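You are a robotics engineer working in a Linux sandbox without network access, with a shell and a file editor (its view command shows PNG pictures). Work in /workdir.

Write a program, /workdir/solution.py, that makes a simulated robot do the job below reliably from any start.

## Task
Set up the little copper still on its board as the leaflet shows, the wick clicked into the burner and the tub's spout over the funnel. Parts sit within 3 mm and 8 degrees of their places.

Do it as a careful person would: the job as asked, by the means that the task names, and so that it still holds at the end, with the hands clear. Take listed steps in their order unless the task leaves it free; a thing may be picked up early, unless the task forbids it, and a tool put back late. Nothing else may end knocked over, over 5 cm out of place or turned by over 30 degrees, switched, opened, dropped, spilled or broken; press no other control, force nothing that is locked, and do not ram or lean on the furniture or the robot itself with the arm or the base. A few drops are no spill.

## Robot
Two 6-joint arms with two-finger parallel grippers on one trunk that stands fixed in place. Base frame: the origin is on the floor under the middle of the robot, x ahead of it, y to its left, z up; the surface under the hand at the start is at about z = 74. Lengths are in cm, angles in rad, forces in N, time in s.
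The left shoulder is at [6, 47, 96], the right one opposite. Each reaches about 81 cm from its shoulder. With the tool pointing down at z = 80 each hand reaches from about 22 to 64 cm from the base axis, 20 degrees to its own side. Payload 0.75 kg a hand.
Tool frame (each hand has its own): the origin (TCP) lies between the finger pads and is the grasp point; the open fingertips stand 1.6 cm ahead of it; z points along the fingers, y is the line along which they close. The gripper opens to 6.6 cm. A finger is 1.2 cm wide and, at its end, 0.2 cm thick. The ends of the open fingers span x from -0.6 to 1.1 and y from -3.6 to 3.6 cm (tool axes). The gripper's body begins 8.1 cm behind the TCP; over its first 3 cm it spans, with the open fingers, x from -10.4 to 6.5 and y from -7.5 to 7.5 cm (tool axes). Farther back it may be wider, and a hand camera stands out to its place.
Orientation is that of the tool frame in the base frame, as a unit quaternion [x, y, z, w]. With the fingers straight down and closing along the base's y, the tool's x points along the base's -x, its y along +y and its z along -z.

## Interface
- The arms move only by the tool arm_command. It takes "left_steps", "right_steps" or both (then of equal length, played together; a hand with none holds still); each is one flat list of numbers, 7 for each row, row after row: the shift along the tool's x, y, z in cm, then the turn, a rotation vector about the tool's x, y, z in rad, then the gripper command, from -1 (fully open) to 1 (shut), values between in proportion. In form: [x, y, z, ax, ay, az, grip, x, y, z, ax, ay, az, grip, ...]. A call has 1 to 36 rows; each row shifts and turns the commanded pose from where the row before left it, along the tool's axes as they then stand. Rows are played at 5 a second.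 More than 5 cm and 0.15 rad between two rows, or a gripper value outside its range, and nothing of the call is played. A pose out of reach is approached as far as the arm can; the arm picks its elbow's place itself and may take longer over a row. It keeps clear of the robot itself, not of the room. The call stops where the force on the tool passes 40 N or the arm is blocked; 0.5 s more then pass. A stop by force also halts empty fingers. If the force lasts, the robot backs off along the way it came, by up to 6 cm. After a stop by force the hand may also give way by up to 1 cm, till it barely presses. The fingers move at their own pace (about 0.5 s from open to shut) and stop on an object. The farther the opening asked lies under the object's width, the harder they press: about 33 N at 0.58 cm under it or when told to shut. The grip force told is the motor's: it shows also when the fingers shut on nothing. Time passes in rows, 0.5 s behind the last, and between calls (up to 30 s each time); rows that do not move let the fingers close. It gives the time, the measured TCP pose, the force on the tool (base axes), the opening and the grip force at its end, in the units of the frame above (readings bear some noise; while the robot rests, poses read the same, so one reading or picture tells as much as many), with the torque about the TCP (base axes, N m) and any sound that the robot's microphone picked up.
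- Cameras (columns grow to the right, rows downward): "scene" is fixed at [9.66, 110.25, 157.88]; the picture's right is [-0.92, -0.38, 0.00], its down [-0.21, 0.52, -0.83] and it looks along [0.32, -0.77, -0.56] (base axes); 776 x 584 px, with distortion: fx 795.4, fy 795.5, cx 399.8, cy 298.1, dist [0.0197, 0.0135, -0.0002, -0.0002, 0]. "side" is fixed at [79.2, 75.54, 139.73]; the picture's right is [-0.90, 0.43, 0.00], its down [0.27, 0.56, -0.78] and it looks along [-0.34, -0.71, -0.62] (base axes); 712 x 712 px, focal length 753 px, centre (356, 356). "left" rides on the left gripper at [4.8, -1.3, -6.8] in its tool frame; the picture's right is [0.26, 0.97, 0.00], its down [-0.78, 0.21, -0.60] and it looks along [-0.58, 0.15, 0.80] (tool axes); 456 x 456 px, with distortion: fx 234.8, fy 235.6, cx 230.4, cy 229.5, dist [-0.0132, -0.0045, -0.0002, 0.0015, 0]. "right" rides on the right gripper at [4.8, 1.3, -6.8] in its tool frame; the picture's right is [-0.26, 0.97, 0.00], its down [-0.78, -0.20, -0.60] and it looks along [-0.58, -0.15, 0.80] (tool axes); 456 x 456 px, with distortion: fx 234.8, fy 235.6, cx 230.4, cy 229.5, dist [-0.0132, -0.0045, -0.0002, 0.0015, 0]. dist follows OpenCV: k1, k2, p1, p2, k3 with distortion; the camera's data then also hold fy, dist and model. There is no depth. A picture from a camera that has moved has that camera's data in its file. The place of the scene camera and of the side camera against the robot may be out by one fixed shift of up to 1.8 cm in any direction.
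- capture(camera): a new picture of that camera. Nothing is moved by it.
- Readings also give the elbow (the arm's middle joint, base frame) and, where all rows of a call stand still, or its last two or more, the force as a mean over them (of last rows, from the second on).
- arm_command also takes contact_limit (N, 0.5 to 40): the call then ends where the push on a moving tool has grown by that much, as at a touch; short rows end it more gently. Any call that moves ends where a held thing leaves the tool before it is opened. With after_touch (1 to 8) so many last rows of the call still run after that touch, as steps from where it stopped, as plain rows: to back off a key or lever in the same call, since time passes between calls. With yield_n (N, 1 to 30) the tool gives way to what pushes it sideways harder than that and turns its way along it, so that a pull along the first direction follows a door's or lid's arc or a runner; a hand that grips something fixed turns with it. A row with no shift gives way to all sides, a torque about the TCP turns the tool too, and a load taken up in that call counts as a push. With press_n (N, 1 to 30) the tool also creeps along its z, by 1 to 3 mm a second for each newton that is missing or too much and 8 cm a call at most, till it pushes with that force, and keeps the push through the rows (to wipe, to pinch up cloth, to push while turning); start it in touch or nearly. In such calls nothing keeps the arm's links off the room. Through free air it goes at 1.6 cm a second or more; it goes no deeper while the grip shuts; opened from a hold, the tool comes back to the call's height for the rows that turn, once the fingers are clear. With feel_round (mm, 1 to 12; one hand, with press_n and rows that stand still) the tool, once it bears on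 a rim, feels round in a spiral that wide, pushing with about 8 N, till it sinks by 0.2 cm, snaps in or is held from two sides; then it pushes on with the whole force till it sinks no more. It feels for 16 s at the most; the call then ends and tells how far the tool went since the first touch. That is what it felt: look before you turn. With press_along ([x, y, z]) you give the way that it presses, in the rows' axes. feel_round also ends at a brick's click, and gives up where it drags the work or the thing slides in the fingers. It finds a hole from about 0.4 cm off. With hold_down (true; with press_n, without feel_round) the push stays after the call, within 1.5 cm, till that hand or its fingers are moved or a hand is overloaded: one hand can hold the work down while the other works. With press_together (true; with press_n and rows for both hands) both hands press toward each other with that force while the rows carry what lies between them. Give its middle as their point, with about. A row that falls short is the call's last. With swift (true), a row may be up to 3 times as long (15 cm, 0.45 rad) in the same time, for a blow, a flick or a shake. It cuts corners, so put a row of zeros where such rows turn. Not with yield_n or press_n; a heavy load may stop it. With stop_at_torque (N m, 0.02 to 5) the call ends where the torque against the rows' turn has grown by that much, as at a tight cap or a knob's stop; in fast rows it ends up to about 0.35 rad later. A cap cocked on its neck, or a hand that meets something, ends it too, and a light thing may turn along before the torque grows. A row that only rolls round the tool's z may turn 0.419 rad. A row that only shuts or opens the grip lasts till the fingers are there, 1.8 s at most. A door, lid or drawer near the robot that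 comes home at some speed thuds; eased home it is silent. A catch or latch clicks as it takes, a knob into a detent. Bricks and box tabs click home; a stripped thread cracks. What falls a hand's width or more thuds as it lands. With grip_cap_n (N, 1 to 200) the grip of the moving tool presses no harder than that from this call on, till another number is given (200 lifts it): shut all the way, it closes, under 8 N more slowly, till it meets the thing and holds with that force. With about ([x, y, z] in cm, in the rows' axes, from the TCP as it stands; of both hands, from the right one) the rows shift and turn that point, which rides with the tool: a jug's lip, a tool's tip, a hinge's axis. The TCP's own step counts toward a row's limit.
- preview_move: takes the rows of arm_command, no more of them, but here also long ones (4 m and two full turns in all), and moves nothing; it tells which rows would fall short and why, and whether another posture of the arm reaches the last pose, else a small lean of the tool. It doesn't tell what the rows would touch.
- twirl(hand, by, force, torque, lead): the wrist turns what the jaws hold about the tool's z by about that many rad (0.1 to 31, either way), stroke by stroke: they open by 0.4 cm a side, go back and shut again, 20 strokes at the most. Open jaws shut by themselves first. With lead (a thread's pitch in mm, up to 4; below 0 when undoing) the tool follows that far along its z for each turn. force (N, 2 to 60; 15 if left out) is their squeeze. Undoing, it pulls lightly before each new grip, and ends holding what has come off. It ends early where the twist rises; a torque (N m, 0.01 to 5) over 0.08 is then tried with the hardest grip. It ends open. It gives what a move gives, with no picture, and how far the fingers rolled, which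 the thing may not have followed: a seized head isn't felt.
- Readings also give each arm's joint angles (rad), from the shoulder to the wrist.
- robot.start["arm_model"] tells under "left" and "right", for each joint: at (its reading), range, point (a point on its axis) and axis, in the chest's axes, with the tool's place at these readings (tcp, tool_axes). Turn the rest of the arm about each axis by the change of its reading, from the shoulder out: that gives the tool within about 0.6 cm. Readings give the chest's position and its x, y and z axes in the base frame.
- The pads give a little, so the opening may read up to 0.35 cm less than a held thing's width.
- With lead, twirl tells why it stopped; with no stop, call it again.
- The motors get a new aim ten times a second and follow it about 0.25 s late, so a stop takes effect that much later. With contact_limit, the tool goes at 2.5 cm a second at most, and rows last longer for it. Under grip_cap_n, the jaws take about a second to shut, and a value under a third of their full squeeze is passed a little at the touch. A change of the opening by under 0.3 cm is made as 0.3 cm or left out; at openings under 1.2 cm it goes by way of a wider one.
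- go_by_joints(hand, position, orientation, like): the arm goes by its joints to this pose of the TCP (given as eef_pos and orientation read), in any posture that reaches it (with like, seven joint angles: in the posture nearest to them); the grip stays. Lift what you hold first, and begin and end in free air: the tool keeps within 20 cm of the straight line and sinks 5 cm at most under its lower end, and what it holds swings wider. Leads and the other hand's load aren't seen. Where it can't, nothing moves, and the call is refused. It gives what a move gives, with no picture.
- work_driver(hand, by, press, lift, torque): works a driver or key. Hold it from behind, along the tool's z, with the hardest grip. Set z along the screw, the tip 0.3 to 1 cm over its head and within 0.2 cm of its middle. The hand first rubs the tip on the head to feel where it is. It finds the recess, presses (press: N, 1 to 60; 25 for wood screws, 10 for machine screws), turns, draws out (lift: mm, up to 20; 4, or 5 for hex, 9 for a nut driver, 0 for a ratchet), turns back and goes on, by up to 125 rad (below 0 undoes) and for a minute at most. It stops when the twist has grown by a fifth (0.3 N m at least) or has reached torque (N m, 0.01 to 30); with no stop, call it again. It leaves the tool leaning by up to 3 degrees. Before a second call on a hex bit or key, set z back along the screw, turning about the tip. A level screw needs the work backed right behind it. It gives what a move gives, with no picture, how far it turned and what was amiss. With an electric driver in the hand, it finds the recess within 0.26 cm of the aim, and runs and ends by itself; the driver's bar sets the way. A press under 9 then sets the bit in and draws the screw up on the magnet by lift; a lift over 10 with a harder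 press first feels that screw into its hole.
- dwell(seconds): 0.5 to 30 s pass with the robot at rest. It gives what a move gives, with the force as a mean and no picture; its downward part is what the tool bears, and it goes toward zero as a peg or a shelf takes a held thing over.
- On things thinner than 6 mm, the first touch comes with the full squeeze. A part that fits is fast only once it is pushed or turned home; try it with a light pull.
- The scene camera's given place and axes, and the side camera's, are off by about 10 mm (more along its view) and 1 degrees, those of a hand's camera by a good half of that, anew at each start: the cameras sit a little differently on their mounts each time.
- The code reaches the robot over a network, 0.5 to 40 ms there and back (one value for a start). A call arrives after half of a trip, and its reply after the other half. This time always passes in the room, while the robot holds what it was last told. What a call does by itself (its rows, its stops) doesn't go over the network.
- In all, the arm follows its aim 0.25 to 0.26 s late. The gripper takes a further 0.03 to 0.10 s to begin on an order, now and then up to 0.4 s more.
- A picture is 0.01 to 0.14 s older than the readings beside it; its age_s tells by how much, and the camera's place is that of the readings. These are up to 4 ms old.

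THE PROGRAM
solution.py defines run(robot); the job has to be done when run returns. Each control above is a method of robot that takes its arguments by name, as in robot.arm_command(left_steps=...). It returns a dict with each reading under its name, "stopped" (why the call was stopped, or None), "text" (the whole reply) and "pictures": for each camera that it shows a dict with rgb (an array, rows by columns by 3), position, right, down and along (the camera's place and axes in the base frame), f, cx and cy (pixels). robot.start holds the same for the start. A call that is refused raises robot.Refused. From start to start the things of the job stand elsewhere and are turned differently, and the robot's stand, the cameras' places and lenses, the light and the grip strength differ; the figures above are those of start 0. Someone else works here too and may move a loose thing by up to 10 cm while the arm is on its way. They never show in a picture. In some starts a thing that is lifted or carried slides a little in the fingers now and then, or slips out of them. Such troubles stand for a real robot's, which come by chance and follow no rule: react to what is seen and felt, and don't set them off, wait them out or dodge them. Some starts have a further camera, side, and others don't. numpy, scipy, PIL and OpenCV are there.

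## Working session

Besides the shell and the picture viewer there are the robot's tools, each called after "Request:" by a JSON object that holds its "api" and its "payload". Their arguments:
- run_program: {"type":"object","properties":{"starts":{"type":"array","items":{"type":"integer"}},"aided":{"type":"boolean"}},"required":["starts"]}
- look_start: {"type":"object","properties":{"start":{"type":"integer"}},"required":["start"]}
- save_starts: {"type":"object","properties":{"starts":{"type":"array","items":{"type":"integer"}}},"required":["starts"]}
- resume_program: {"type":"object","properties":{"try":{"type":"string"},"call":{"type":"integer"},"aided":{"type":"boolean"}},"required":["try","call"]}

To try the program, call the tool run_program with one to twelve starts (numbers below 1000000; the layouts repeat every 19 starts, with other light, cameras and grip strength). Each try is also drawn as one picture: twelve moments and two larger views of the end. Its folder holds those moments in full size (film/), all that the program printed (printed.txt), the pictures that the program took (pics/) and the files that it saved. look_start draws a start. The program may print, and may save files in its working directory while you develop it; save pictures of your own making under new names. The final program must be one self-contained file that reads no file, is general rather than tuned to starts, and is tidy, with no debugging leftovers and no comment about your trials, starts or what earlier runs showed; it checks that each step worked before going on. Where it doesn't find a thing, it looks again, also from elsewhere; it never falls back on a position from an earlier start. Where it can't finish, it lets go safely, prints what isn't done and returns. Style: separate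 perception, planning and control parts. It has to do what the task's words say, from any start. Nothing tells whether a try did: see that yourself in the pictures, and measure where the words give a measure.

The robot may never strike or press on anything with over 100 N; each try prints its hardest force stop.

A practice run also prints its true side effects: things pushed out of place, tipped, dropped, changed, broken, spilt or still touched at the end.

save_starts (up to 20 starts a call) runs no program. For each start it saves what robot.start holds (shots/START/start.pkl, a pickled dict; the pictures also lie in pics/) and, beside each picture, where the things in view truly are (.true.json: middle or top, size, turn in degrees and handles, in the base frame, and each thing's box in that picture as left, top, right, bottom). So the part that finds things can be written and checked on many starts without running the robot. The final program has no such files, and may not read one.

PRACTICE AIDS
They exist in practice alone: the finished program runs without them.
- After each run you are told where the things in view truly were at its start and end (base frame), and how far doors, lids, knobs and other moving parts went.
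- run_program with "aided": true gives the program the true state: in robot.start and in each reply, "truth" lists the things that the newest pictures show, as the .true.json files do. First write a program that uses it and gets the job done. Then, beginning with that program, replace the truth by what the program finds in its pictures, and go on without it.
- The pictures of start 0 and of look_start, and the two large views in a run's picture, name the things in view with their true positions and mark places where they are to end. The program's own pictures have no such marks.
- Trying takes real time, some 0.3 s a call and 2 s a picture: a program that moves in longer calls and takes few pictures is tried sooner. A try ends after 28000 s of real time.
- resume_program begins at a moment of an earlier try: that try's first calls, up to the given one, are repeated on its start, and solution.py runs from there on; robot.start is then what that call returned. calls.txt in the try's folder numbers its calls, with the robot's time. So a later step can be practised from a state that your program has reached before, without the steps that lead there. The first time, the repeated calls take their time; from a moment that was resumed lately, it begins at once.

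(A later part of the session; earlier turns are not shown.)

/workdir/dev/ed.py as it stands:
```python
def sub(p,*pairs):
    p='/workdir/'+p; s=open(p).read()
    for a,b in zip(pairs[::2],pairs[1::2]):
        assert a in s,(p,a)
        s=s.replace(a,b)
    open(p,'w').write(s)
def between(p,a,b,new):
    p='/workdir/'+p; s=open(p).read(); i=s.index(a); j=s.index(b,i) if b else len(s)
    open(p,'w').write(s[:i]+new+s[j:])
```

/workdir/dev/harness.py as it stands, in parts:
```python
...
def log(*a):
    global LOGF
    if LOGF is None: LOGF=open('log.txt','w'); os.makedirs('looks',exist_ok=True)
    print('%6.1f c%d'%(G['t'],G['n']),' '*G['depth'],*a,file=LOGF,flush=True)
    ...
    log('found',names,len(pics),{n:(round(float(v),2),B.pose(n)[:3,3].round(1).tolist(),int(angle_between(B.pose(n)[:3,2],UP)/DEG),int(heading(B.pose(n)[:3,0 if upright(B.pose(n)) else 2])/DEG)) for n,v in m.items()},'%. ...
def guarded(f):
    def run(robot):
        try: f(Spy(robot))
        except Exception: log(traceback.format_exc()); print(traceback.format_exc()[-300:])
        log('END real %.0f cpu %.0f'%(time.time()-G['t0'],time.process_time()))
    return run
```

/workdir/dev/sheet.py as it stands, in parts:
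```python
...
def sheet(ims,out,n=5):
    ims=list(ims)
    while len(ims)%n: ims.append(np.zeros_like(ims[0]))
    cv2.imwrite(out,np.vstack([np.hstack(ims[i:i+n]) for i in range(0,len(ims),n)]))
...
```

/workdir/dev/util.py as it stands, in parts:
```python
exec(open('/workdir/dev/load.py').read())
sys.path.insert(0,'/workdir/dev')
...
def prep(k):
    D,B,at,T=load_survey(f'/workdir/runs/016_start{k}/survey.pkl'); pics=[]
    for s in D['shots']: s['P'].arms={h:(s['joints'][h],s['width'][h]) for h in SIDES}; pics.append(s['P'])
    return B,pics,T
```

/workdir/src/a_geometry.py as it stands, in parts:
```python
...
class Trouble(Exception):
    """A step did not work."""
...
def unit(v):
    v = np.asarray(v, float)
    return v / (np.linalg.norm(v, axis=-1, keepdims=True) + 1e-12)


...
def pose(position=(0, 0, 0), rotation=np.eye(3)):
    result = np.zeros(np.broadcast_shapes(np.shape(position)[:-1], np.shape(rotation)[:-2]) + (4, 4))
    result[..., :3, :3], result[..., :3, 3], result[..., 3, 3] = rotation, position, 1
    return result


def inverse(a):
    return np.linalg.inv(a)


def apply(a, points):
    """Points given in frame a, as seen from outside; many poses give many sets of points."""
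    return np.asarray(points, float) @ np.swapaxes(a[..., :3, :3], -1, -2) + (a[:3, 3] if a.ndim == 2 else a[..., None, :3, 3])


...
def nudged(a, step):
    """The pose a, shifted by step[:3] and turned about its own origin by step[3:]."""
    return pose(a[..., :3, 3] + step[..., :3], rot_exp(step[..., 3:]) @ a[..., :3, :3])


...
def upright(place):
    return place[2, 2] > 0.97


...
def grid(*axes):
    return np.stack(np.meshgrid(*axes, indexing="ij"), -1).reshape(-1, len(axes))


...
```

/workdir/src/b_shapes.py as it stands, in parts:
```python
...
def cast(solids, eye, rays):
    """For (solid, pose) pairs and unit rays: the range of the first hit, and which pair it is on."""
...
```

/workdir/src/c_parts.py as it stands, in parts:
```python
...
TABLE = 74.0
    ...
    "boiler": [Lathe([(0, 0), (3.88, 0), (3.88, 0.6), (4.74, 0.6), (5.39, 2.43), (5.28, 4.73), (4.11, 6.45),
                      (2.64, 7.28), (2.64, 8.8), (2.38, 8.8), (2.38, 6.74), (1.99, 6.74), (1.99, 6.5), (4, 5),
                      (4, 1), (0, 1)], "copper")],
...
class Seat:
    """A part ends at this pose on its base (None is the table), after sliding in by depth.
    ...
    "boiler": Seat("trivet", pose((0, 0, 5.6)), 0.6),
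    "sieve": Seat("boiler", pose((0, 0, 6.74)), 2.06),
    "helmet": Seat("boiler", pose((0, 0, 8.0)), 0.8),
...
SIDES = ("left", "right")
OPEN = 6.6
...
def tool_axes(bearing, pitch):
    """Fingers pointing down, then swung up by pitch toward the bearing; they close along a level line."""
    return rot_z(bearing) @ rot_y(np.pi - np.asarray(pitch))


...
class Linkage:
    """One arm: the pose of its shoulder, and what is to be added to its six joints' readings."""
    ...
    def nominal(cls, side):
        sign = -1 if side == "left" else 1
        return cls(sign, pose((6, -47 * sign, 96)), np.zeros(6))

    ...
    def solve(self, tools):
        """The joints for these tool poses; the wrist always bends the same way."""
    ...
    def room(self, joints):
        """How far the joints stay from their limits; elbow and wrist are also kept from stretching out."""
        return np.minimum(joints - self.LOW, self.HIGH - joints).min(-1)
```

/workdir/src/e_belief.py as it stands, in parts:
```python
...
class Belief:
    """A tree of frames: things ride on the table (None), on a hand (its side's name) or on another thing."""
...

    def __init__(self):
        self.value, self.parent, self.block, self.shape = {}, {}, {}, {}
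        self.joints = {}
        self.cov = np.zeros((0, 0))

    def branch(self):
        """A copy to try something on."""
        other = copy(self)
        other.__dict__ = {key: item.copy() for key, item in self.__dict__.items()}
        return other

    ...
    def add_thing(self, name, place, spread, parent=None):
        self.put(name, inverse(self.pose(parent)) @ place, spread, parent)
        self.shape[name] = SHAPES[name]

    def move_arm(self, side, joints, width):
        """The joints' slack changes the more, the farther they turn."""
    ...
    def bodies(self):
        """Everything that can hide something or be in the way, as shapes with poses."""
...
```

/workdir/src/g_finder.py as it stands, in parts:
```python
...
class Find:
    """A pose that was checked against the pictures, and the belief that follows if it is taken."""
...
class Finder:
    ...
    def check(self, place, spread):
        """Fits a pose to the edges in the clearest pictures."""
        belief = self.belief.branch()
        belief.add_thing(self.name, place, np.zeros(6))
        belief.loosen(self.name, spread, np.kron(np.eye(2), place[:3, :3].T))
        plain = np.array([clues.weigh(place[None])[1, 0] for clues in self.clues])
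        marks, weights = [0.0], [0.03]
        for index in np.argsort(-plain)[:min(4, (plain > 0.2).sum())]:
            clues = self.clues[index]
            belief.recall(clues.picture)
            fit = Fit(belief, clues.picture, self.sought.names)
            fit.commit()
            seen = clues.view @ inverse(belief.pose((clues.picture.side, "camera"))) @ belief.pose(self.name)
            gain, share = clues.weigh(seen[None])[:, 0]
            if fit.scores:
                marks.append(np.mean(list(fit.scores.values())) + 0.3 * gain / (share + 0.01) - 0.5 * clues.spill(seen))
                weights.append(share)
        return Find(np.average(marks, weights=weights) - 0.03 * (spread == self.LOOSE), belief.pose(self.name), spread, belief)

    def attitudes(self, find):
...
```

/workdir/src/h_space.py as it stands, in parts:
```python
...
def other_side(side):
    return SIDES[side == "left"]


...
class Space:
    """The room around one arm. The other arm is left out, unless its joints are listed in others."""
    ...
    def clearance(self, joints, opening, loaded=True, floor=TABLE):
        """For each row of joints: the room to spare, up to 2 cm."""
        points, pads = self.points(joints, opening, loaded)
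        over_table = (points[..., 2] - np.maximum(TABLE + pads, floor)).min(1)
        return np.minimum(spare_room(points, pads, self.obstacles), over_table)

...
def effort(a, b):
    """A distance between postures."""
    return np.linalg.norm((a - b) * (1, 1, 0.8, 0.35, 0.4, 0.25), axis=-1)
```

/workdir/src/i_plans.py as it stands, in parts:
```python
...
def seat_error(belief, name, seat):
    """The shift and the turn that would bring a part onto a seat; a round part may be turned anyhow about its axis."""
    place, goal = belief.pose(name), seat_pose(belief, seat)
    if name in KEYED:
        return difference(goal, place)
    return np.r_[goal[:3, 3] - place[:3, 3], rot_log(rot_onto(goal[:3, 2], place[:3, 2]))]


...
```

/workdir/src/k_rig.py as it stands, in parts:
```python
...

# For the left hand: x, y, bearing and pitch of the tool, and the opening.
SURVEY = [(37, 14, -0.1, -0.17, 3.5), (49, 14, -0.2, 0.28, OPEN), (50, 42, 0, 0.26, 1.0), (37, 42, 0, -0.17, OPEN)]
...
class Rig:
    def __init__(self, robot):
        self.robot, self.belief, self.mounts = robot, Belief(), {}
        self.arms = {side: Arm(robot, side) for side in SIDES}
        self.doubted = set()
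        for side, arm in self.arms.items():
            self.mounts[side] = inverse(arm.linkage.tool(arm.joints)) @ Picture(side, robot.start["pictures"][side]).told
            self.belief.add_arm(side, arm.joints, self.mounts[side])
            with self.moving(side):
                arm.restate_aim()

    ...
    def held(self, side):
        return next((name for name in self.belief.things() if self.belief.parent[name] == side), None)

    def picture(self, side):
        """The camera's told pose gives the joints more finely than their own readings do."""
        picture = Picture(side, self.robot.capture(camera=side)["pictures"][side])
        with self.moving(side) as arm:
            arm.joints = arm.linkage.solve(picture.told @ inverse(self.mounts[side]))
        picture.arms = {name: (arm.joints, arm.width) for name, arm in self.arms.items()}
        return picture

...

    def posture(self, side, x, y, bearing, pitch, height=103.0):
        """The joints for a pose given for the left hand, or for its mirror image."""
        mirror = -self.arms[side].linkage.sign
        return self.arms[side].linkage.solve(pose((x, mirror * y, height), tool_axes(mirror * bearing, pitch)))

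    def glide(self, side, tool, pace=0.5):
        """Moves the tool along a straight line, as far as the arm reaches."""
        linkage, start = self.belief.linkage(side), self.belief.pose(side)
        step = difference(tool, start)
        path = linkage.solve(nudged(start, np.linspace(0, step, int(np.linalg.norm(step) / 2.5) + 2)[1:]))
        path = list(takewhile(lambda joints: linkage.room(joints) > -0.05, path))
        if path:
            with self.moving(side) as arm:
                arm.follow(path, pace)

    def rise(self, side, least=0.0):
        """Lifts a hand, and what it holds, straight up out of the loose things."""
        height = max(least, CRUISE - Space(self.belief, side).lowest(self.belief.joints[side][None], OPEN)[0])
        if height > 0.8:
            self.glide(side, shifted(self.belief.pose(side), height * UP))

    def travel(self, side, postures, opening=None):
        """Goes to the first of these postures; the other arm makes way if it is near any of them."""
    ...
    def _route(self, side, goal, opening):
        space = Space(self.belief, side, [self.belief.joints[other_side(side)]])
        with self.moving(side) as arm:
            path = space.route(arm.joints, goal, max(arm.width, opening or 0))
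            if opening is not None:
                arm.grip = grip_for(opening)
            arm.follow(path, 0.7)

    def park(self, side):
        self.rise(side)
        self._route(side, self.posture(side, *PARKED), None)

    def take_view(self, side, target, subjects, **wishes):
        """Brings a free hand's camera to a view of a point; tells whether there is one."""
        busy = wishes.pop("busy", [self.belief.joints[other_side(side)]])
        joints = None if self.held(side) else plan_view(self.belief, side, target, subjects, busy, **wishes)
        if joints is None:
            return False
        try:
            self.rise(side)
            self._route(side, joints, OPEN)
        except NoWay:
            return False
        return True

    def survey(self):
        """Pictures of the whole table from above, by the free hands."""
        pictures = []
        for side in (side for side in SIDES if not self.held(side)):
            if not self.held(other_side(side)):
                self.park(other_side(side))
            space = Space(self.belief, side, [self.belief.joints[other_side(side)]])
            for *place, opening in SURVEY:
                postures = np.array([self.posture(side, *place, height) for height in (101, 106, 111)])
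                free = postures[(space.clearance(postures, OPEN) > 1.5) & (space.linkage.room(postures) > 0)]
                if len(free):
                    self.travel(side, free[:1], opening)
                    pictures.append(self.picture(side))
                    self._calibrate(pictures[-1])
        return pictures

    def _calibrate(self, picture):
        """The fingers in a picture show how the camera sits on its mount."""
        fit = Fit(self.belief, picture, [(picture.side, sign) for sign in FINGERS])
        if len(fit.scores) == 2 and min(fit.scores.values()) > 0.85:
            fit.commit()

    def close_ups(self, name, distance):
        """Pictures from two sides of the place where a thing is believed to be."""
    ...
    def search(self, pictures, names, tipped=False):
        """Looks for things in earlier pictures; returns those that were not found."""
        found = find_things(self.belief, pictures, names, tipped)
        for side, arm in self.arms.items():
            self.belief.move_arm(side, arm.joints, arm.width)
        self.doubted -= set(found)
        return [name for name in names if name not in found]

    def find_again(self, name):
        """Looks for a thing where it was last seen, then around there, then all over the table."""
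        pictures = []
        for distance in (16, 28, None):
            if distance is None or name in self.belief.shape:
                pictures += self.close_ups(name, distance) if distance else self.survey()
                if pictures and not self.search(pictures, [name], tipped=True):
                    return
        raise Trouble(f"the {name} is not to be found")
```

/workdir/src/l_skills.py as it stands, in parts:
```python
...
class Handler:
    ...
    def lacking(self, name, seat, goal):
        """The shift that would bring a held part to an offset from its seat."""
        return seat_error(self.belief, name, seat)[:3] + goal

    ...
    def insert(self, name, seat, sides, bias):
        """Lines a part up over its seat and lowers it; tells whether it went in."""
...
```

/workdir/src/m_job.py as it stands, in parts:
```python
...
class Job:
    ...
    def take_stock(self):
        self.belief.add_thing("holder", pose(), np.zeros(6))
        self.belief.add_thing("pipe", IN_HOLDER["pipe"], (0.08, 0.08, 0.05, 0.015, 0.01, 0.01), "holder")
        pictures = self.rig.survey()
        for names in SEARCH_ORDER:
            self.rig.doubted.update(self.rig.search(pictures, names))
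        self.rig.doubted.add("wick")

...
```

```bash
cd /workdir; sed -n '150,185p' runs/023_start7/log.txt | cut -c1-170; grep -E "lower|settle" runs/023_start14/log.txt | head -14| cut -c1-170; grep found runs/023_start8/log.txt | tail -2; grep found runs/023_start1/log.txt | cut -c1-200
```

```text
 234.6 c192    steer h3.36 lack [-0.03 -0.01  0.15] tilt [-0.4 -0.1 -0. ] doubt 0.02 true [0.1 0.  0.2] F [ 2. -0.  3.]
 236.1 c195    L82 r sieve=90 inhand [ 0.    0.   -0.01] | boa91 boi92 tri71 w6.58
 236.1 c195    L83 l sieve=95 inhand [-0.   -0.    0.01] | boa94 boi88 the79 w1.33
 236.1 c195    steer h2.66 lack [ 0.02 -0.05 -0.05] tilt [-0.4  0.  -0. ] doubt 0.02 true [ 0.1  0.  -0. ] F [ 2. -0.  3.]
 237.8 c198    L84 r sieve=91 inhand [ 0.02  0.01 -0.03] | boa91 boi91 tri70 w6.58
 237.8 c198    L85 l sieve=96 inhand [ 0.02 -0.02 -0.  ] | boa95 boi91 the75 w1.33
 237.8 c198    lower h1.56 lack [ 0.08 -0.02  0.01] tilt [-0.4 -0.1 -0. ] doubt 0.03 true [0.2 0.  0.1] F [ 2. -0.  3.]
 239.8 c201    L86 r sieve=86 inhand [ 0.    0.   -0.01] | boa91 boi92 tri71 w6.58
 239.8 c201    L87 l sieve=94 inhand [ 0.03 -0.03 -0.01] | boa94 boi93 the78 w1.33
 239.8 c201    lower h-0.15 lack [-0.04  0.13 -0.69] tilt [-0.1  0.  -0. ] doubt 0.03 true [ 0.    0.1  -0.71] F [ 2. -2. 11.]
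 241.5 c204    L88 r sieve=84 inhand [ 0.02  0.01 -0.04] | boa92 boi92 tri71 w6.58
 241.5 c204    L89 l sieve=94 inhand [ 0.03 -0.01 -0.01] | boa93 boi93 w1.33
 241.5 c204    lower h-0.15 lack [-0.08  0.14 -0.68] tilt [-0.1  0.  -0. ] doubt 0.03 true [ 0.    0.2  -0.71] F [ 3. -2. 15.]
 241.5 c204   insert sieve seat(boiler ) ['right', 'left'] [0 0 0]
 243.3 c207    L90 r sieve=89 inhand [-0.01  0.01  0.01] | boa91 boi92 tri68 w6.58
 243.3 c207    L91 l sieve=95 inhand [-0.04  0.01  0.01] | boa93 boi85 the81 w1.33
 243.3 c207    steer h4.56 lack [-0.16  0.03 -0.13] tilt [ 0.3  0.4 -0. ] doubt 0.03 true [-0.1  0.  -0.1] F [ 0.  0. -5.]
 245.8 c211    L92 r sieve=85 inhand [-0.    0.01 -0.01] | boa91 boi92 tri71 w6.58
 245.8 c211    L93 l sieve=94 inhand [-0.01 -0.    0.02] | boa94 boi89 the79 w1.33
 245.8 c211    steer h3.36 lack [-0.05  0.02  0.16] tilt [ 0.2  0.5 -0. ] doubt 0.02 true [0.  0.  0.2] F [ 1. -1.  3.]
 251.8 c218    L94 r sieve=91 inhand [ 0.    0.   -0.01] | boa92 boi91 tri78 w6.58
 251.8 c218    L95 l sieve=96 inhand [-0.01 -0.    0.02] | boa95 boi91 the74 w1.33
 251.8 c218    steer h2.66 lack [0.04 0.03 0.1 ] tilt [ 0.1  0.5 -0. ] doubt 0.02 true [0.1 0.  0.1] F [ 2. -1.  1.]
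 253.2 c221    L96 r sieve=90 inhand [ 0.01  0.   -0.01] | boa91 boi91 tri75 w6.58
 253.2 c221    L97 l sieve=92 inhand [-0.   -0.01  0.01] | boa93 boi92 the78 w1.33
 253.2 c221    lower h1.56 lack [-0.02  0.11 -0.21] tilt [ 0.3  0.7 -0. ] doubt 0.03 true [ 0.   0.1 -0.2] F [ 1. -0.  3.]
 255.5 c224    L98 r sieve=87 inhand [ 0.03  0.01 -0.05] | boa92 boi90 tri73 w6.58
 255.5 c224    L99 l sieve=94 inhand [ 0.05 -0.03 -0.02] | boa93 boi94 w1.33
 255.5 c224    lower h-0.15 lack [-0.04  0.13 -0.69] tilt [ 0.1  0.2 -0. ] doubt 0.03 true [ 0.1   0.1  -0.71] F [ 1.  1. 10.]
 257.1 c227    L100 r sieve=88 inhand [ 0.02  0.   -0.04] | boa91 boi89 tri71 w6.58
 257.1 c227    L101 l sieve=95 inhand [ 0.03 -0.01 -0.02] | boa92 boi94 w1.33
 257.1 c227    lower h-0.15 lack [-0.04  0.14 -0.69] tilt [-0.1  0.1 -0. ] doubt 0.03 true [ 0.    0.1  -0.71] F [ 2. -2. 16.]
 257.1 c227   insert sieve seat(boiler ) ['right', 'left'] [0.1 0.  0. ]
 259.0 c230    L102 r sieve=90 inhand [-0.01  0.01  0.01] | boa93 boi91 tri74 w6.58
 259.0 c230    L103 l sieve=95 inhand [-0.05  0.02  0.02] | boa93 boi80 the81 w1.33
 259.0 c230    steer h4.56 lack [-0.17  0.19 -0.05] tilt [0.3 0.  0. ] doubt 0.03 true [-0.1  0.2 -0. ] F [ 0. -1. -6.]
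  88.8 c54    lower h-0.15 lack [ 0.02 -0.01 -0.26] tilt [-0.7  0.   0. ] doubt 0.03 true [ 0.1   0.1  -0.15] F [1. 0. 7.]
  96.3 c61    settle burner [ 0.01  0.02 -0.08 -0.31  0.12  0.  ]
 163.2 c110    lower h-0.15 lack [-0.07  0.03 -0.21] tilt [-0.  -0.3  0. ] doubt 0.02 true [ 0.    0.   -0.15] F [ 0. -1.  3.]
 171.7 c117    settle trivet [-0.06  0.05 -0.02  0.06  0.19 -0.  ]
 198.9 c150    lower h-0.15 lack [ 0.02  0.11 -0.28] tilt [-0. -0. -0.] doubt 0.04 true [ 0.    0.1  -0.15] F [ 2. -0.  6.]
 206.2 c157    settle boiler [-0.    0.12 -0.1   0.21 -0.14  0.  ]
 245.7 c193    lower h1.56 lack [0.06 0.07 0.01] tilt [-0.9  0.2 -0. ] doubt 0.03 true [0.  0.1 0.1] F [ 0. -0.  2.]
 247.8 c196    lower h-0.15 lack [-0.03  0.13 -0.69] tilt [-0.1  0.5  0. ] doubt 0.04 true [-0.1   0.1  -0.71] F [ 1. -1. 15.]
 249.2 c199    lower h-0.15 lack [-0.05  0.14 -0.69] tilt [-0.   0.7  0. ] doubt 0.04 true [-0.1   0.2  -0.81] F [ 1. -0. 19.]
 256.7 c212    lower h1.56 lack [ 0.05  0.08 -0.05] tilt [-0.3 -0.3 -0. ] doubt 0.03 true [ 0.1  0.1 -0. ] F [ 3. -1.  5.]
 259.0 c215    lower h-0.15 lack [-0.08  0.15 -0.68] tilt [-0.2  0.3  0. ] doubt 0.04 true [-0.1   0.2  -0.71] F [ 2. -0. 17.]
 260.7 c218    lower h-0.15 lack [-0.07  0.14 -0.68] tilt [-0.2  0.4  0. ] doubt 0.04 true [-0.1   0.2  -0.81] F [ 1. -0. 20.]
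 267.2 c230    lower h1.56 lack [-0.01  0.06  0.02] tilt [0.  0.5 0. ] doubt 0.03 true [-0.   0.1 -0. ] F [ 0. -0.  4.]
 269.2 c233    lower h-0.15 lack [-0.02  0.1  -0.69] tilt [0.1 0.6 0. ] doubt 0.04 true [-0.1   0.2  -0.71] F [ 2.  0. 15.]
  22.9 c20  found ('wick',) 8 {'wick': (0.96, [31.4, 20.3, 74.5], 61, -49)} 5.7s
 122.2 c75   found ['trivet'] 2 {'trivet': (1.02, [41.5, 37.5, 80.2], 179, 2)} 8.5s
  22.5 c20  found ('board',) 8 {'board': (1.09, [47.4, 1.3, 74.0], 0, -80)} 3.0s
  22.5 c20  found ('holder',) 8 {'holder': (1.1, [31.4, -5.8, 74.0], 0, -89)} 3.0s
  22.5 c20  found ('leaflet',) 8 {'leaflet': (1.0, [68.7, 0.2, 74.0], 0, -83)} 3.5s
  22.5 c20  found ('boiler',) 8 {'boiler': (1.05, [52.3, 25.7, 74.0], 0, 141)} 2.1s
  22.5 c20  found ('tub',) 8 {'tub': (1.08, [52.7, -26.3, 74.0], 0, 17)} 2.3s
  22.5 c20  found ('trivet',) 8 {'trivet': (1.0, [38.3, 24.8, 74.0], 0, 163)} 1.8s
  22.5 c20  found ('pillar',) 8 {} 0.4s
  22.5 c20  found ('coil',) 8 {'coil': (1.08, [51.7, -40.7, 74.0], 0, 78)} 1.3s
  22.5 c20  found ('helmet',) 8 {'helmet': (1.09, [51.2, 38.7, 74.0], 0, -146)} 1.4s
  22.5 c20  found ('burner',) 8 {'burner': (1.09, [40.3, 40.3, 74.0], 0, 100)} 1.2s
  22.5 c20  found ('flask',) 8 {'flask': (1.11, [33.6, -38.4, 74.0], 0, 2)} 1.0s
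  22.5 c20  found ('thermometer', 'sieve', 'funnel') 8 {'thermometer': (0.96, [61.1, -0.7, 74.0], 0, -166), 'sieve': (1.1, [62.5, 31.8, 74.0], 0, 177), 'funnel': (1.13, [41.0, -34.2, 74.0], 0, -8)} 6.
  22.5 c20  found ('wick',) 8 {'wick': (0.98, [40.8, 32.7, 74.3], 58, 150)} 5.1s
  71.9 c38   found ['pillar'] 8 {} 3.7s
  71.9 c38   TROUBLE in find_again the pillar is not to be found
  95.1 c56   found ['pillar'] 8 {} 3.1s
  95.1 c56   TROUBLE in find_again the pillar is not to be found
 117.4 c74   found ['pillar'] 8 {} 7.1s
 117.4 c74   TROUBLE in find_again the pillar is not to be found
 143.8 c92   found ['pillar'] 8 {} 3.7s
 143.8 c92   TROUBLE in find_again the pillar is not to be found
```

```bash
cd /workdir; ls runs/023_start1/pics | head -12; cat dev/sheet.py; python - <<'EOF'
import cv2,glob,sys
sys.path.insert(0,'dev'); from sheet import sheet
f=[x for x in sorted(glob.glob('runs/023_start1/pics/*.png')) if '000_' not in x][:8]
sheet([cv2.resize(cv2.imread(x)[::-1,::-1],None,fx=.7,fy=.7) for x in f],'v/a.png',4)
EOF
```

```text
000_left.json
000_left.png
000_right.json
000_right.png
000_scene.json
000_scene.png
000_side.json
000_side.png
006_left.json
006_left.png
008_left.json
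008_left.png
import cv2,numpy as np,pickle,sys
def sheet(ims,out,n=5):
    ims=list(ims)
    while len(ims)%n: ims.append(np.zeros_like(ims[0]))
    cv2.imwrite(out,np.vstack([np.hstack(ims[i:i+n]) for i in range(0,len(ims),n)]))
if __name__=='__main__':
    S=pickle.load(open(sys.argv[1],'rb')); names=sys.argv[2].split(',')
    ims=[]
    for i,s in enumerate(S):
        if any(n in s['tag'][0] for n in names):
            im=s['pic']['rgb'][::-1,::-1,::-1][88:368,88:368]
            im=cv2.resize(im,(390,390),interpolation=cv2.INTER_CUBIC)
            cv2.putText(im,f"{i} {s['tag'][1]}",(5,20),0,.6,(255,255,255),1); ims.append(im)
    sheet(ims,'/workdir/v/a.png')
```

View /workdir/v/a.png

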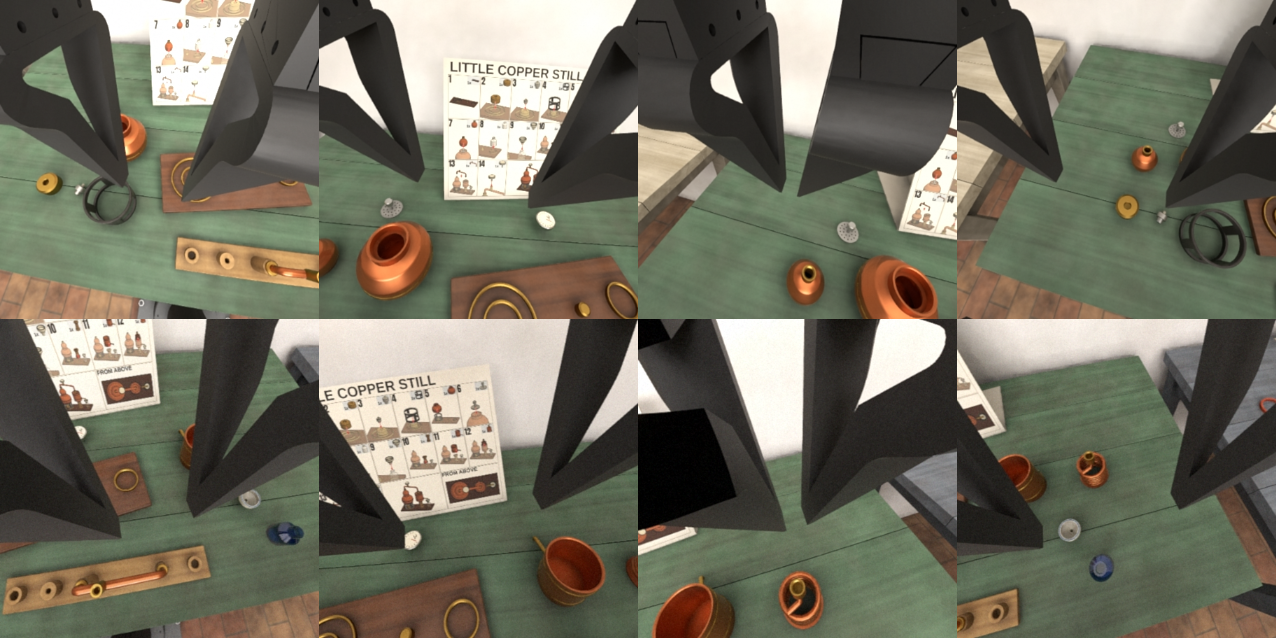

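```bash
cd /workdir; cat > /tmp/p.py <<'EOF'
import sys; sys.path.insert(0,'/workdir/dev')
from ed import *
sub('src/c_parts.py','"sieve": Seat("boiler", pose((0, 0, 6.74)), 2.06)','"sieve": Seat("boiler", pose((0, 0, 7.3)), 1.5)',
 '(2.38, 6.74), (1.99, 6.74), (1.99, 6.5), (4, 5),','(2.38, 7.3), (1.99, 7.3), (1.99, 6.8), (4, 5),')
s=open('/workdir/src/i_plans.py').read()
s+='''

class Survey:
    """Chooses views from above, each of which shows as much as it can of what has not been seen well."""

    SPOTS = grid(np.arange(26.0, 72, 2.5), np.arange(-50.0, 64, 2.5), [TABLE + 1.5])

    def __init__(self):
        self.seen, self.dice = np.zeros(len(self.SPOTS)), np.random.default_rng(0)

    def sight(self, belief, side):
        """How well the hand's camera sees each spot, from 0 to 1."""
        view = belief.pose((side, "camera"))
        local, rays = apply(inverse(view), self.SPOTS), self.SPOTS - view[:3, 3]
        ranges = np.linalg.norm(rays, axis=1)
        plain = (np.abs(local[:, :2]) < 0.9 * local[:, 2:]).all(1) & (ranges < 60)
        solids = [(solid, place @ solid.place) for name, (shape, place) in belief.bodies().items()
                  if name != (side, "palm") for solid in shape]
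        plain[plain] = cast(solids, view[:3, 3], unit(rays[plain]))[0] > ranges[plain]
        wide = cv2.blur(plain.reshape(len(np.unique(self.SPOTS[:, 0])), -1).astype(float), (3, 3)).ravel()
        return wide ** 3 * np.minimum(40 / ranges, 1) ** 2

    def note(self, belief, side):
        self.seen += self.sight(belief, side)

    def next_view(self, belief, side):
        """The joints and the opening for the next picture, or None."""
        x, y, z, bearing, pitch = self.dice.uniform((32, 4, 100, -0.8, -0.3), (50, 50, 108, 0.8, 0.45), (150, 5)).T
        space, trial = Space(belief, side, [belief.joints[other_side(side)]]), belief.branch()
        postures = space.linkage.solve(pose(np.c_[x, -space.linkage.sign * y, z], tool_axes(bearing, pitch)))
        postures = postures[(space.linkage.room(postures) > 0.05) & (space.clearance(postures, OPEN) > 1.5)][:60]

        def worth(view):
            trial.move_arm(side, *view)
            return self.sight(trial, side) @ np.exp(-1.5 * self.seen) * (1 - 0.1 * effort(view[0], belief.joints[side]))

        return max(zip(postures, self.dice.choice([1.0, 3.5, OPEN], len(postures))), key=worth, default=None)
'''
open('/workdir/src/i_plans.py','w').write(s)
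between('src/k_rig.py','# For the left hand: x, y, bearing','ALIKE','')
between('src/k_rig.py','    def posture(','    def glide','')
between('src/k_rig.py','    def park(','    def take_view','''    def park(self, side):
        linkage = self.arms[side].linkage
        joints = linkage.solve(pose((30, -40 * linkage.sign, 103), tool_axes(0, 0.1)))
        if effort(joints, self.arms[side].joints) > 0.05:
            self.rise(side)
            self._route(side, joints, None)

''')
between('src/k_rig.py','    def survey(','    def _calibrate','''    def survey(self, plan, count=5):
        """Pictures of the table from above, by the free hands."""
        pictures = []
        for side in (side for side in SIDES if not self.held(side)):
            if not self.held(other_side(side)):
                self.park(other_side(side))
            for _ in range(count):
                view = plan.next_view(self.belief, side)
                if view:
                    self.travel(side, view[0][None], view[1])
                    pictures.append(self.picture(side))
                    self._calibrate(pictures[-1])
                    plan.note(self.belief, side)
        return pictures

''')
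between('src/k_rig.py','    def find_again(',None,'''    def find_again(self, name):
        """Looks for a thing where it was last seen, then around there, then all over the table."""
        pictures, plan = [], Survey(self.searches)
        self.searches += 1
        for distance in (16, 28) if name in self.belief.shape else ():
            pictures += self.close_ups(name, distance)
            if pictures and not self.search(pictures, [name], tipped=True):
                return
        for _ in range(2):
            if not self.search(self.survey(plan, 4), [name], tipped=True):
                return
        raise Trouble(f"the {name} is not to be found")
''')
sub('src/k_rig.py','self.doubted = set()','self.doubted, self.searches = set(), 1')
sub('src/i_plans.py','''    def __init__(self):
        self.seen, self.dice = np.zeros(len(self.SPOTS)), np.random.default_rng(0)''','''    def __init__(self, seed=0):
        self.seen, self.dice = np.zeros(len(self.SPOTS)), np.random.default_rng(seed)''')
sub('src/m_job.py','self.rig.survey()','self.rig.survey(Survey())')
sub('src/g_finder.py','''        return Find(np.average(marks, weights=weights) - 0.03 * (spread == self.LOOSE), belief.pose(self.name), spread, belief)
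''','''        place = belief.pose(self.name)
        oddness = 0.03 * (spread == self.LOOSE) + 0.06 * (self.name != "wick" and not upright(place))
        return Find(np.average(marks, weights=weights) - oddness, place, spread, belief)
''')
EOF
python /tmp/p.py; cat > /tmp/s.py <<'EOF'
exec(open('/workdir/dev/util.py').read())
B,pics,T=prep(19); ims=[]
for seed,count in ((0,5),(1,5),(0,6)):
    plan=Survey(seed); t=time.time(); b=B.branch()
    for side in SIDES:
        o=other_side(side); L=Linkage.nominal(o); b.move_arm(o,L.solve(pose((30,-40*L.sign,103),tool_axes(0,.1))),6.6)
        for i in range(count):
            v=plan.next_view(b,side); b.move_arm(side,*v); plan.note(b,side)
    print(time.time()-t,np.percentile(plan.seen,[1,5,20,50]))
    im=plan.seen.reshape(len(np.unique(plan.SPOTS[:,0])),-1)
    for r in im[::-2,::-1]: print(''.join(str(min(int(v*3),9)) for v in r))
EOF
python /tmp/s.py
```

```text
2.0741899013519287 [0.6 0.8 2.  2.8]
1111223345555443445666787666667779999877777666
1112223456666556655676898777888899999888888777
1222223556887666787657998889889999999999999876
2222223577897777899879999999998899999999998777
0122233357899878999989999998766679999999999888
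2222333348889999999998999998899988799999999988
2233456667889999999999999988999999999999999988
2345556666888999999999987877899999999999999988
2235556666788766667999877899899999999999999888
2234555666566666666788666666666876666667767788
0.727121114730835 [0.7 1.  1.9 2.7]
3211122443334545545555555556679998777776555444
3322223444445777656678866667789999998886655544
5554445565445999966679987777789999999997666666
6667666668777999985568889998899999999999999977
6777888888889999976556666899989999999999999876
5567888888888998876666666688999998999999999865
3356888888998977887888889997777999999999999988
2345678889986677887678888776899999999999999987
2223446677666555554456776678889999999999988755
2222333332224454432344665567889999999998888655
0.8516666889190674 [0.6 0.8 2.  3.2]
1111223345555444555555798789999999998777765555
1112223456666556766666999999999999999999987677
1222223556887667899877999999999999999999999998
2222223577897777999999999999999999999999999999
0122233357899878999999999999999999999999999999
2222333348889999999999999999999999999999999976
2233456667889999999999999999999999999999999866
2345556666888999999999999999999999999999999998
2235556666788766666667679999999999999999999766
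2234555666566666666665568899999999999999877555
```

```bash
cd /workdir; cat > /tmp/p.py <<'EOF'
import sys; sys.path.insert(0,'/workdir/dev')
from ed import *
sub('src/i_plans.py','(50, 50, 108, 0.8, 0.45)','(52, 56, 108, 0.8, 0.45)','np.arange(-50.0, 64, 2.5)','np.arange(-47.0, 64, 2.5)')
sub('dev/harness.py','def guarded(f):','''def dump_state(job):
    B=job.belief; r=job.rig
    S=dict(B={k:v for k,v in B.__dict__.items() if k!='shape'}|dict(shape=list(B.shape)),mounts=r.mounts,doubted=r.doubted,job={k:v for k,v in job.__dict__.items() if k not in('rig','belief','handler')},
        arms={s:{k:v for k,v in a.__dict__.items() if k not in('robot','reply','linkage')} for s,a in r.arms.items()})
    pickle.dump(S,open('state_%d.pkl'%G['n'],'wb')); log('STATE',G['n'],job.todo[:1])
_step=Job.step
def step_(s): dump_state(s); return _step(s)
Job.step=step_
def resumed(robot,path):
    S=pickle.load(open('/workdir/runs/'+path,'rb')); G['n']=int(path.split('_')[-1][:-4])
    class Quiet:
        start=dict(robot.start); Refused=robot.Refused
    job=Job.__new__(Job); job.__dict__.update(S['job']); rig=job.rig=Rig.__new__(Rig); B=job.belief=rig.belief=Belief(); B.__dict__=S['B']
    B.shape={n:SHAPES[n] if n in SHAPES else FINGERS[n[1]] for n in B.shape}
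    rig.robot,rig.mounts,rig.doubted,rig.searches,rig.arms=robot,S['mounts'],S['doubted'],1,{}
    for s,d in S['arms'].items():
        a=rig.arms[s]=Arm.__new__(Arm); a.__dict__.update(d); a.robot,a.linkage,a.reply=robot,Linkage.nominal(s),{s+'_contact_force':[0,0,0]}
    job.handler=Handler(rig); job.take_stock=lambda:None
    _d=dump_state
    return job
def guarded(f):''',"if k not in('rig','belief','handler')}","if k not in('rig','belief','handler','take_stock')}")
EOF
python /tmp/p.py; cat > solution.py <<'EOF'
exec(open('/workdir/dev/harness.py').read())
@guarded
def run(robot):
    job=Job(robot); job.todo.remove('wick'); job.PATIENCE=5; Handler.HIGH=.45; Handler.RETRIES=Handler.RETRIES[:2]
    def settle(s,name,seat):
        e=seat_error(s.belief,name,seat); log('settle',name,e*[1,1,1,57,57,57])
        if seat.base: s.belief.add_thing(name,nudged(s.belief.pose(name),e*(0,0,abs(e[2])<.15,1,1,0)),s.SETTLED,seat.base)
    Handler.settle=settle
    ins=Handler.insert
    Handler.insert=lambda s,name,seat,sides,bias: ins(s,name,seat,sides,bias) or -s.lacking(name,seat,0)[2]<seat.depth-.35
    job.run()
EOF
python -c "exec(open('/workdir/dev/harness.py').read())"; head -5 runs/023_start7/calls.txt | cut -c1-150; sed -n 20,23p runs/023_start7/calls.txt | cut -c1-150
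```

```text
1 0.8 s go_by_joints
2 1.5 s go_by_joints
3 4.4 s arm_command
4 6.3 s arm_command
5 6.3 s capture
20 22.2 s capture
21 56.0 s arm_command
22 56.0 s capture
23 57.6 s arm_command
```

Request:
{"api": "run_program", "payload": {"starts": [7,8,14,1], "aided": true}}

```text
start 7: the program ran to its end; ended at 805 s after 721 calls; force stops 0; side effects: trial dial is still touched; picture: runs/024_start7/film.png
truly, at the start (base frame, cm): still board middle [50.0, 0.1, 75.5], turned -95.0 degrees; spirit burner middle [38.4, 46.4, 75.3], turned -92.0 degrees; iron trivet middle [34.8, 36.5, 77.1], turned -10.0 degrees; copper boiler middle [53.0, 36.0, 78.4], turned -90.0 degrees; mash sieve middle [68.1, 30.0, 75.6], turned 128.0 degrees; copper helmet middle [51.6, 49.9, 77.3], turned -77.0 degrees; oak pillar middle [30.0, -21.3, 78.3], turned -102.0 degrees; cooling tub middle [48.3, -29.0, 77.9], turned -179.0 degrees; copper coil middle [32.8, -39.5, 78.2], turned -111.0 degrees; swan neck pipe middle [32.0, 0.7, 79.5], turned -98.0 degrees; dial thermometer middle [60.9, 20.6, 75.7], turned -152.0 degrees; blue flask middle [37.5, -27.2, 76.8], turned 107.0 degrees; small funnel middle [37.2, -20.0, 75.5], turned -107.0 degrees; wick plug middle [37.9, 27.0, 75.0], turned 93.0 degrees; pipe holder middle [32.4, 3.7, 76.5], turned -98.0 degrees
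truly, at the end (base frame, cm): still board middle [50.0, 0.1, 75.5], turned -95.0 degrees; spirit burner middle [50.7, 8.0, 76.7], turned 163.0 degrees; iron trivet middle [50.7, 8.0, 78.5], turned -85.0 degrees; copper boiler middle [50.8, 8.0, 85.4], turned -127.0 degrees; mash sieve middle [50.8, 8.1, 89.9], turned 98.0 degrees; copper helmet middle [50.8, 8.0, 92.3], turned -106.0 degrees; oak pillar middle [49.6, -3.8, 79.6], turned -64.0 degrees; cooling tub middle [49.4, -5.8, 87.1], turned -96.0 degrees; copper coil middle [49.6, -3.7, 88.5], turned 24.0 degrees; swan neck pipe middle [50.2, 2.2, 96.0], turned -96.0 degrees; dial thermometer middle [29.4, 40.3, 101.2], turned -85.0 degrees; blue flask middle [49.0, -11.3, 78.2], turned 80.0 degrees; small funnel middle [48.9, -11.2, 81.4], turned -98.0 degrees; wick plug middle [37.9, 27.0, 75.0], turned 93.0 degrees
Trying again: the left arm stopped: stopped in row 10 (left hand): the held thing left the tool; the commanded pose is now the measured one
Trying again: the helmet is not where it was believed to be
Trying again: the board is not where it was believed to be
Trying again: the board is not where it was believed to be
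Trying again: the board is not where it was believed to be

start 8: the program ran to its end; ended at 610 s after 583 calls; force stops 0; side effects: none; picture: runs/024_start8/film.png
truly, at the start (base frame, cm): still board middle [44.8, 2.6, 75.5], turned -89.0 degrees; spirit burner middle [29.1, 44.2, 75.3], turned 96.0 degrees; iron trivet middle [36.3, 30.1, 77.1], turned -164.0 degrees; copper boiler middle [52.3, 27.3, 78.4], turned -87.0 degrees; mash sieve middle [41.2, 56.8, 75.6], turned -174.0 degrees; copper helmet middle [54.6, 40.4, 77.3], turned 9.0 degrees; oak pillar middle [41.9, -23.8, 78.3], turned -32.0 degrees; cooling tub middle [57.5, -8.0, 77.9], turned -87.0 degrees; copper coil middle [48.6, -40.4, 78.2], turned 103.0 degrees; swan neck pipe middle [33.6, 0.2, 79.5], turned -89.0 degrees; dial thermometer middle [45.4, 46.5, 75.7], turned 18.0 degrees; blue flask middle [60.0, -25.5, 76.8], turned -42.0 degrees; small funnel middle [41.7, -31.6, 75.5], turned -136.0 degrees; wick plug middle [31.6, 19.6, 75.9], turned 134.0 degrees; pipe holder middle [33.5, 3.3, 76.5], turned -89.0 degrees; leaflet middle [75.5, 6.9, 87.3], turned -92.0 degrees
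truly, at the end (base frame, cm): still board middle [44.8, 2.6, 75.5], turned -89.0 degrees; spirit burner middle [44.6, 10.5, 76.7], turned -47.0 degrees; iron trivet middle [44.7, 10.5, 78.5], turned 132.0 degrees; copper boiler middle [44.8, 10.3, 85.4], turned -118.0 degrees; mash sieve middle [44.8, 10.3, 89.9], turned 67.0 degrees; copper helmet middle [44.8, 10.3, 92.3], turned -41.0 degrees; oak pillar middle [44.9, -1.4, 79.6], turned 23.0 degrees; cooling tub middle [45.0, -3.6, 87.1], turned -88.0 degrees; copper coil middle [44.9, -1.6, 88.5], turned -166.0 degrees; swan neck pipe middle [44.9, 4.4, 96.0], turned -89.0 degrees; dial thermometer middle [44.9, 6.7, 100.6], turned -92.0 degrees; blue flask middle [45.0, -8.9, 78.2], turned -13.0 degrees; small funnel middle [45.0, -8.8, 81.4], turned -154.0 degrees; wick plug middle [31.5, 19.7, 75.9], turned 135.0 degrees

start 14: the program ran to its end; ended at 612 s after 597 calls; force stops 0; side effects: none; picture: runs/024_start14/film.png
truly, at the start (base frame, cm): still board middle [48.0, 10.0, 75.5], turned -90.0 degrees; spirit burner middle [40.7, 46.3, 75.3], turned 31.0 degrees; iron trivet middle [35.2, 33.1, 77.1], turned 153.0 degrees; copper boiler middle [54.6, 40.2, 78.4], turned -173.0 degrees; mash sieve middle [30.9, 45.0, 75.6], turned -76.0 degrees; copper helmet middle [52.9, 57.5, 77.3], turned -133.0 degrees; oak pillar middle [49.4, -13.1, 78.3], turned 63.0 degrees; cooling tub middle [64.0, -18.5, 77.9], turned -120.0 degrees; copper coil middle [33.6, -21.0, 78.2], turned -153.0 degrees; swan neck pipe middle [30.4, 2.7, 79.5], turned -88.0 degrees; dial thermometer middle [34.5, 21.3, 75.7], turned 31.0 degrees; blue flask middle [63.3, -32.3, 76.8],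 turned 77.0 degrees; small funnel middle [37.6, 9.7, 75.5], turned 96.0 degrees; wick plug middle [58.2, 18.7, 75.0], turned 1.0 degrees; pipe holder middle [30.3, 5.7, 76.5], turned -88.0 degrees; leaflet middle [73.3, 16.6, 87.3], turned -87.0 degrees
truly, at the end (base frame, cm): still board middle [48.0, 10.0, 75.5], turned -90.0 degrees; spirit burner middle [47.9, 17.9, 76.7], turned -59.0 degrees; iron trivet middle [48.0, 17.9, 78.5], turned 120.0 degrees; copper boiler middle [48.0, 17.9, 85.4], turned 154.0 degrees; mash sieve middle [48.0, 17.8, 89.9], turned -180.0 degrees; copper helmet middle [48.1, 17.9, 92.3], turned 164.0 degrees; oak pillar middle [48.0, 6.0, 79.6], turned 107.0 degrees; cooling tub middle [48.1, 4.0, 87.1], turned -88.0 degrees; copper coil middle [47.9, 6.1, 88.5], turned -40.0 degrees; swan neck pipe middle [48.0, 11.9, 96.0], turned -91.0 degrees; dial thermometer middle [48.0, 14.3, 100.6], turned -15.0 degrees; blue flask middle [47.9, -1.5, 78.2], turned 122.0 degrees; small funnel middle [47.9, -1.4, 81.4], turned 55.0 degrees; wick plug middle [58.2, 18.7, 75.0], turned 1.0 degrees; pipe holder middle [30.2, 5.8, 76.5], turned -88.0 degrees

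start 1: the program ran to its end; ended at 138 s after 55 calls; force stops 0; side effects: none; picture: runs/024_start1/film.png
truly, at the start (base frame, cm): still board middle [46.5, 0.9, 75.5], turned -80.0 degrees; spirit burner middle [40.2, 40.0, 75.3], turned 130.0 degrees; iron trivet middle [38.3, 24.7, 77.1], turned -107.0 degrees; copper boiler middle [52.1, 25.5, 78.4], turned -90.0 degrees; mash sieve middle [62.1, 31.5, 75.6], turned -24.0 degrees; copper helmet middle [51.0, 38.5, 77.3], turned 92.0 degrees; oak pillar middle [42.4, -24.8, 78.3], turned 155.0 degrees; cooling tub middle [54.7, -25.8, 77.9], turned 17.0 degrees; copper coil middle [51.8, -40.8, 78.2], turned 129.0 degrees; swan neck pipe middle [31.1, -9.2, 79.5], turned -89.0 degrees; dial thermometer middle [60.7, -0.7, 75.7], turned 30.0 degrees; blue flask middle [33.5, -38.5, 76.8], turned -57.0 degrees; small funnel middle [40.8, -34.2, 75.5], turned 69.0 degrees; wick plug middle [40.0, 32.9, 75.0], turned 158.0 degrees; pipe holder middle [31.1, -6.1, 76.5], turned -89.0 degrees
truly, at the end (base frame, cm): still board middle [46.5, 0.9, 75.5], turned -80.0 degrees; spirit burner middle [40.2, 40.0, 75.3], turned 130.0 degrees; iron trivet middle [38.3, 24.7, 77.1], turned -107.0 degrees; copper boiler middle [52.1, 25.5, 78.4], turned -90.0 degrees; mash sieve middle [62.1, 31.5, 75.6], turned -24.0 degrees; copper helmet middle [51.0, 38.5, 77.3], turned 92.0 degrees; oak pillar middle [42.4, -24.8, 78.3], turned 155.0 degrees; cooling tub middle [54.7, -25.8, 77.9], turned 17.0 degrees; copper coil middle [51.8, -40.8, 78.2], turned 129.0 degrees; swan neck pipe middle [31.1, -9.2, 79.5], turned -89.0 degrees; dial thermometer middle [60.7, -0.7, 75.7], turned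 30.0 degrees; blue flask middle [33.5, -38.5, 76.8], turned -57.0 degrees; small funnel middle [40.8, -34.2, 75.5], turned 69.0 degrees; wick plug middle [40.0, 32.9, 75.0], turned 158.0 degrees; pipe holder middle [31.1, -6.1, 76.5], turned -89.0 degrees
Trying again: the thermometer is not where it was believed to be
Trying again: the thermometer is not where it was believed to be
Trying again: the thermometer is not where it was believed to be
Trying again: the thermometer is not where it was believed to be
Trying again: the thermometer is not where it was believed to be
```

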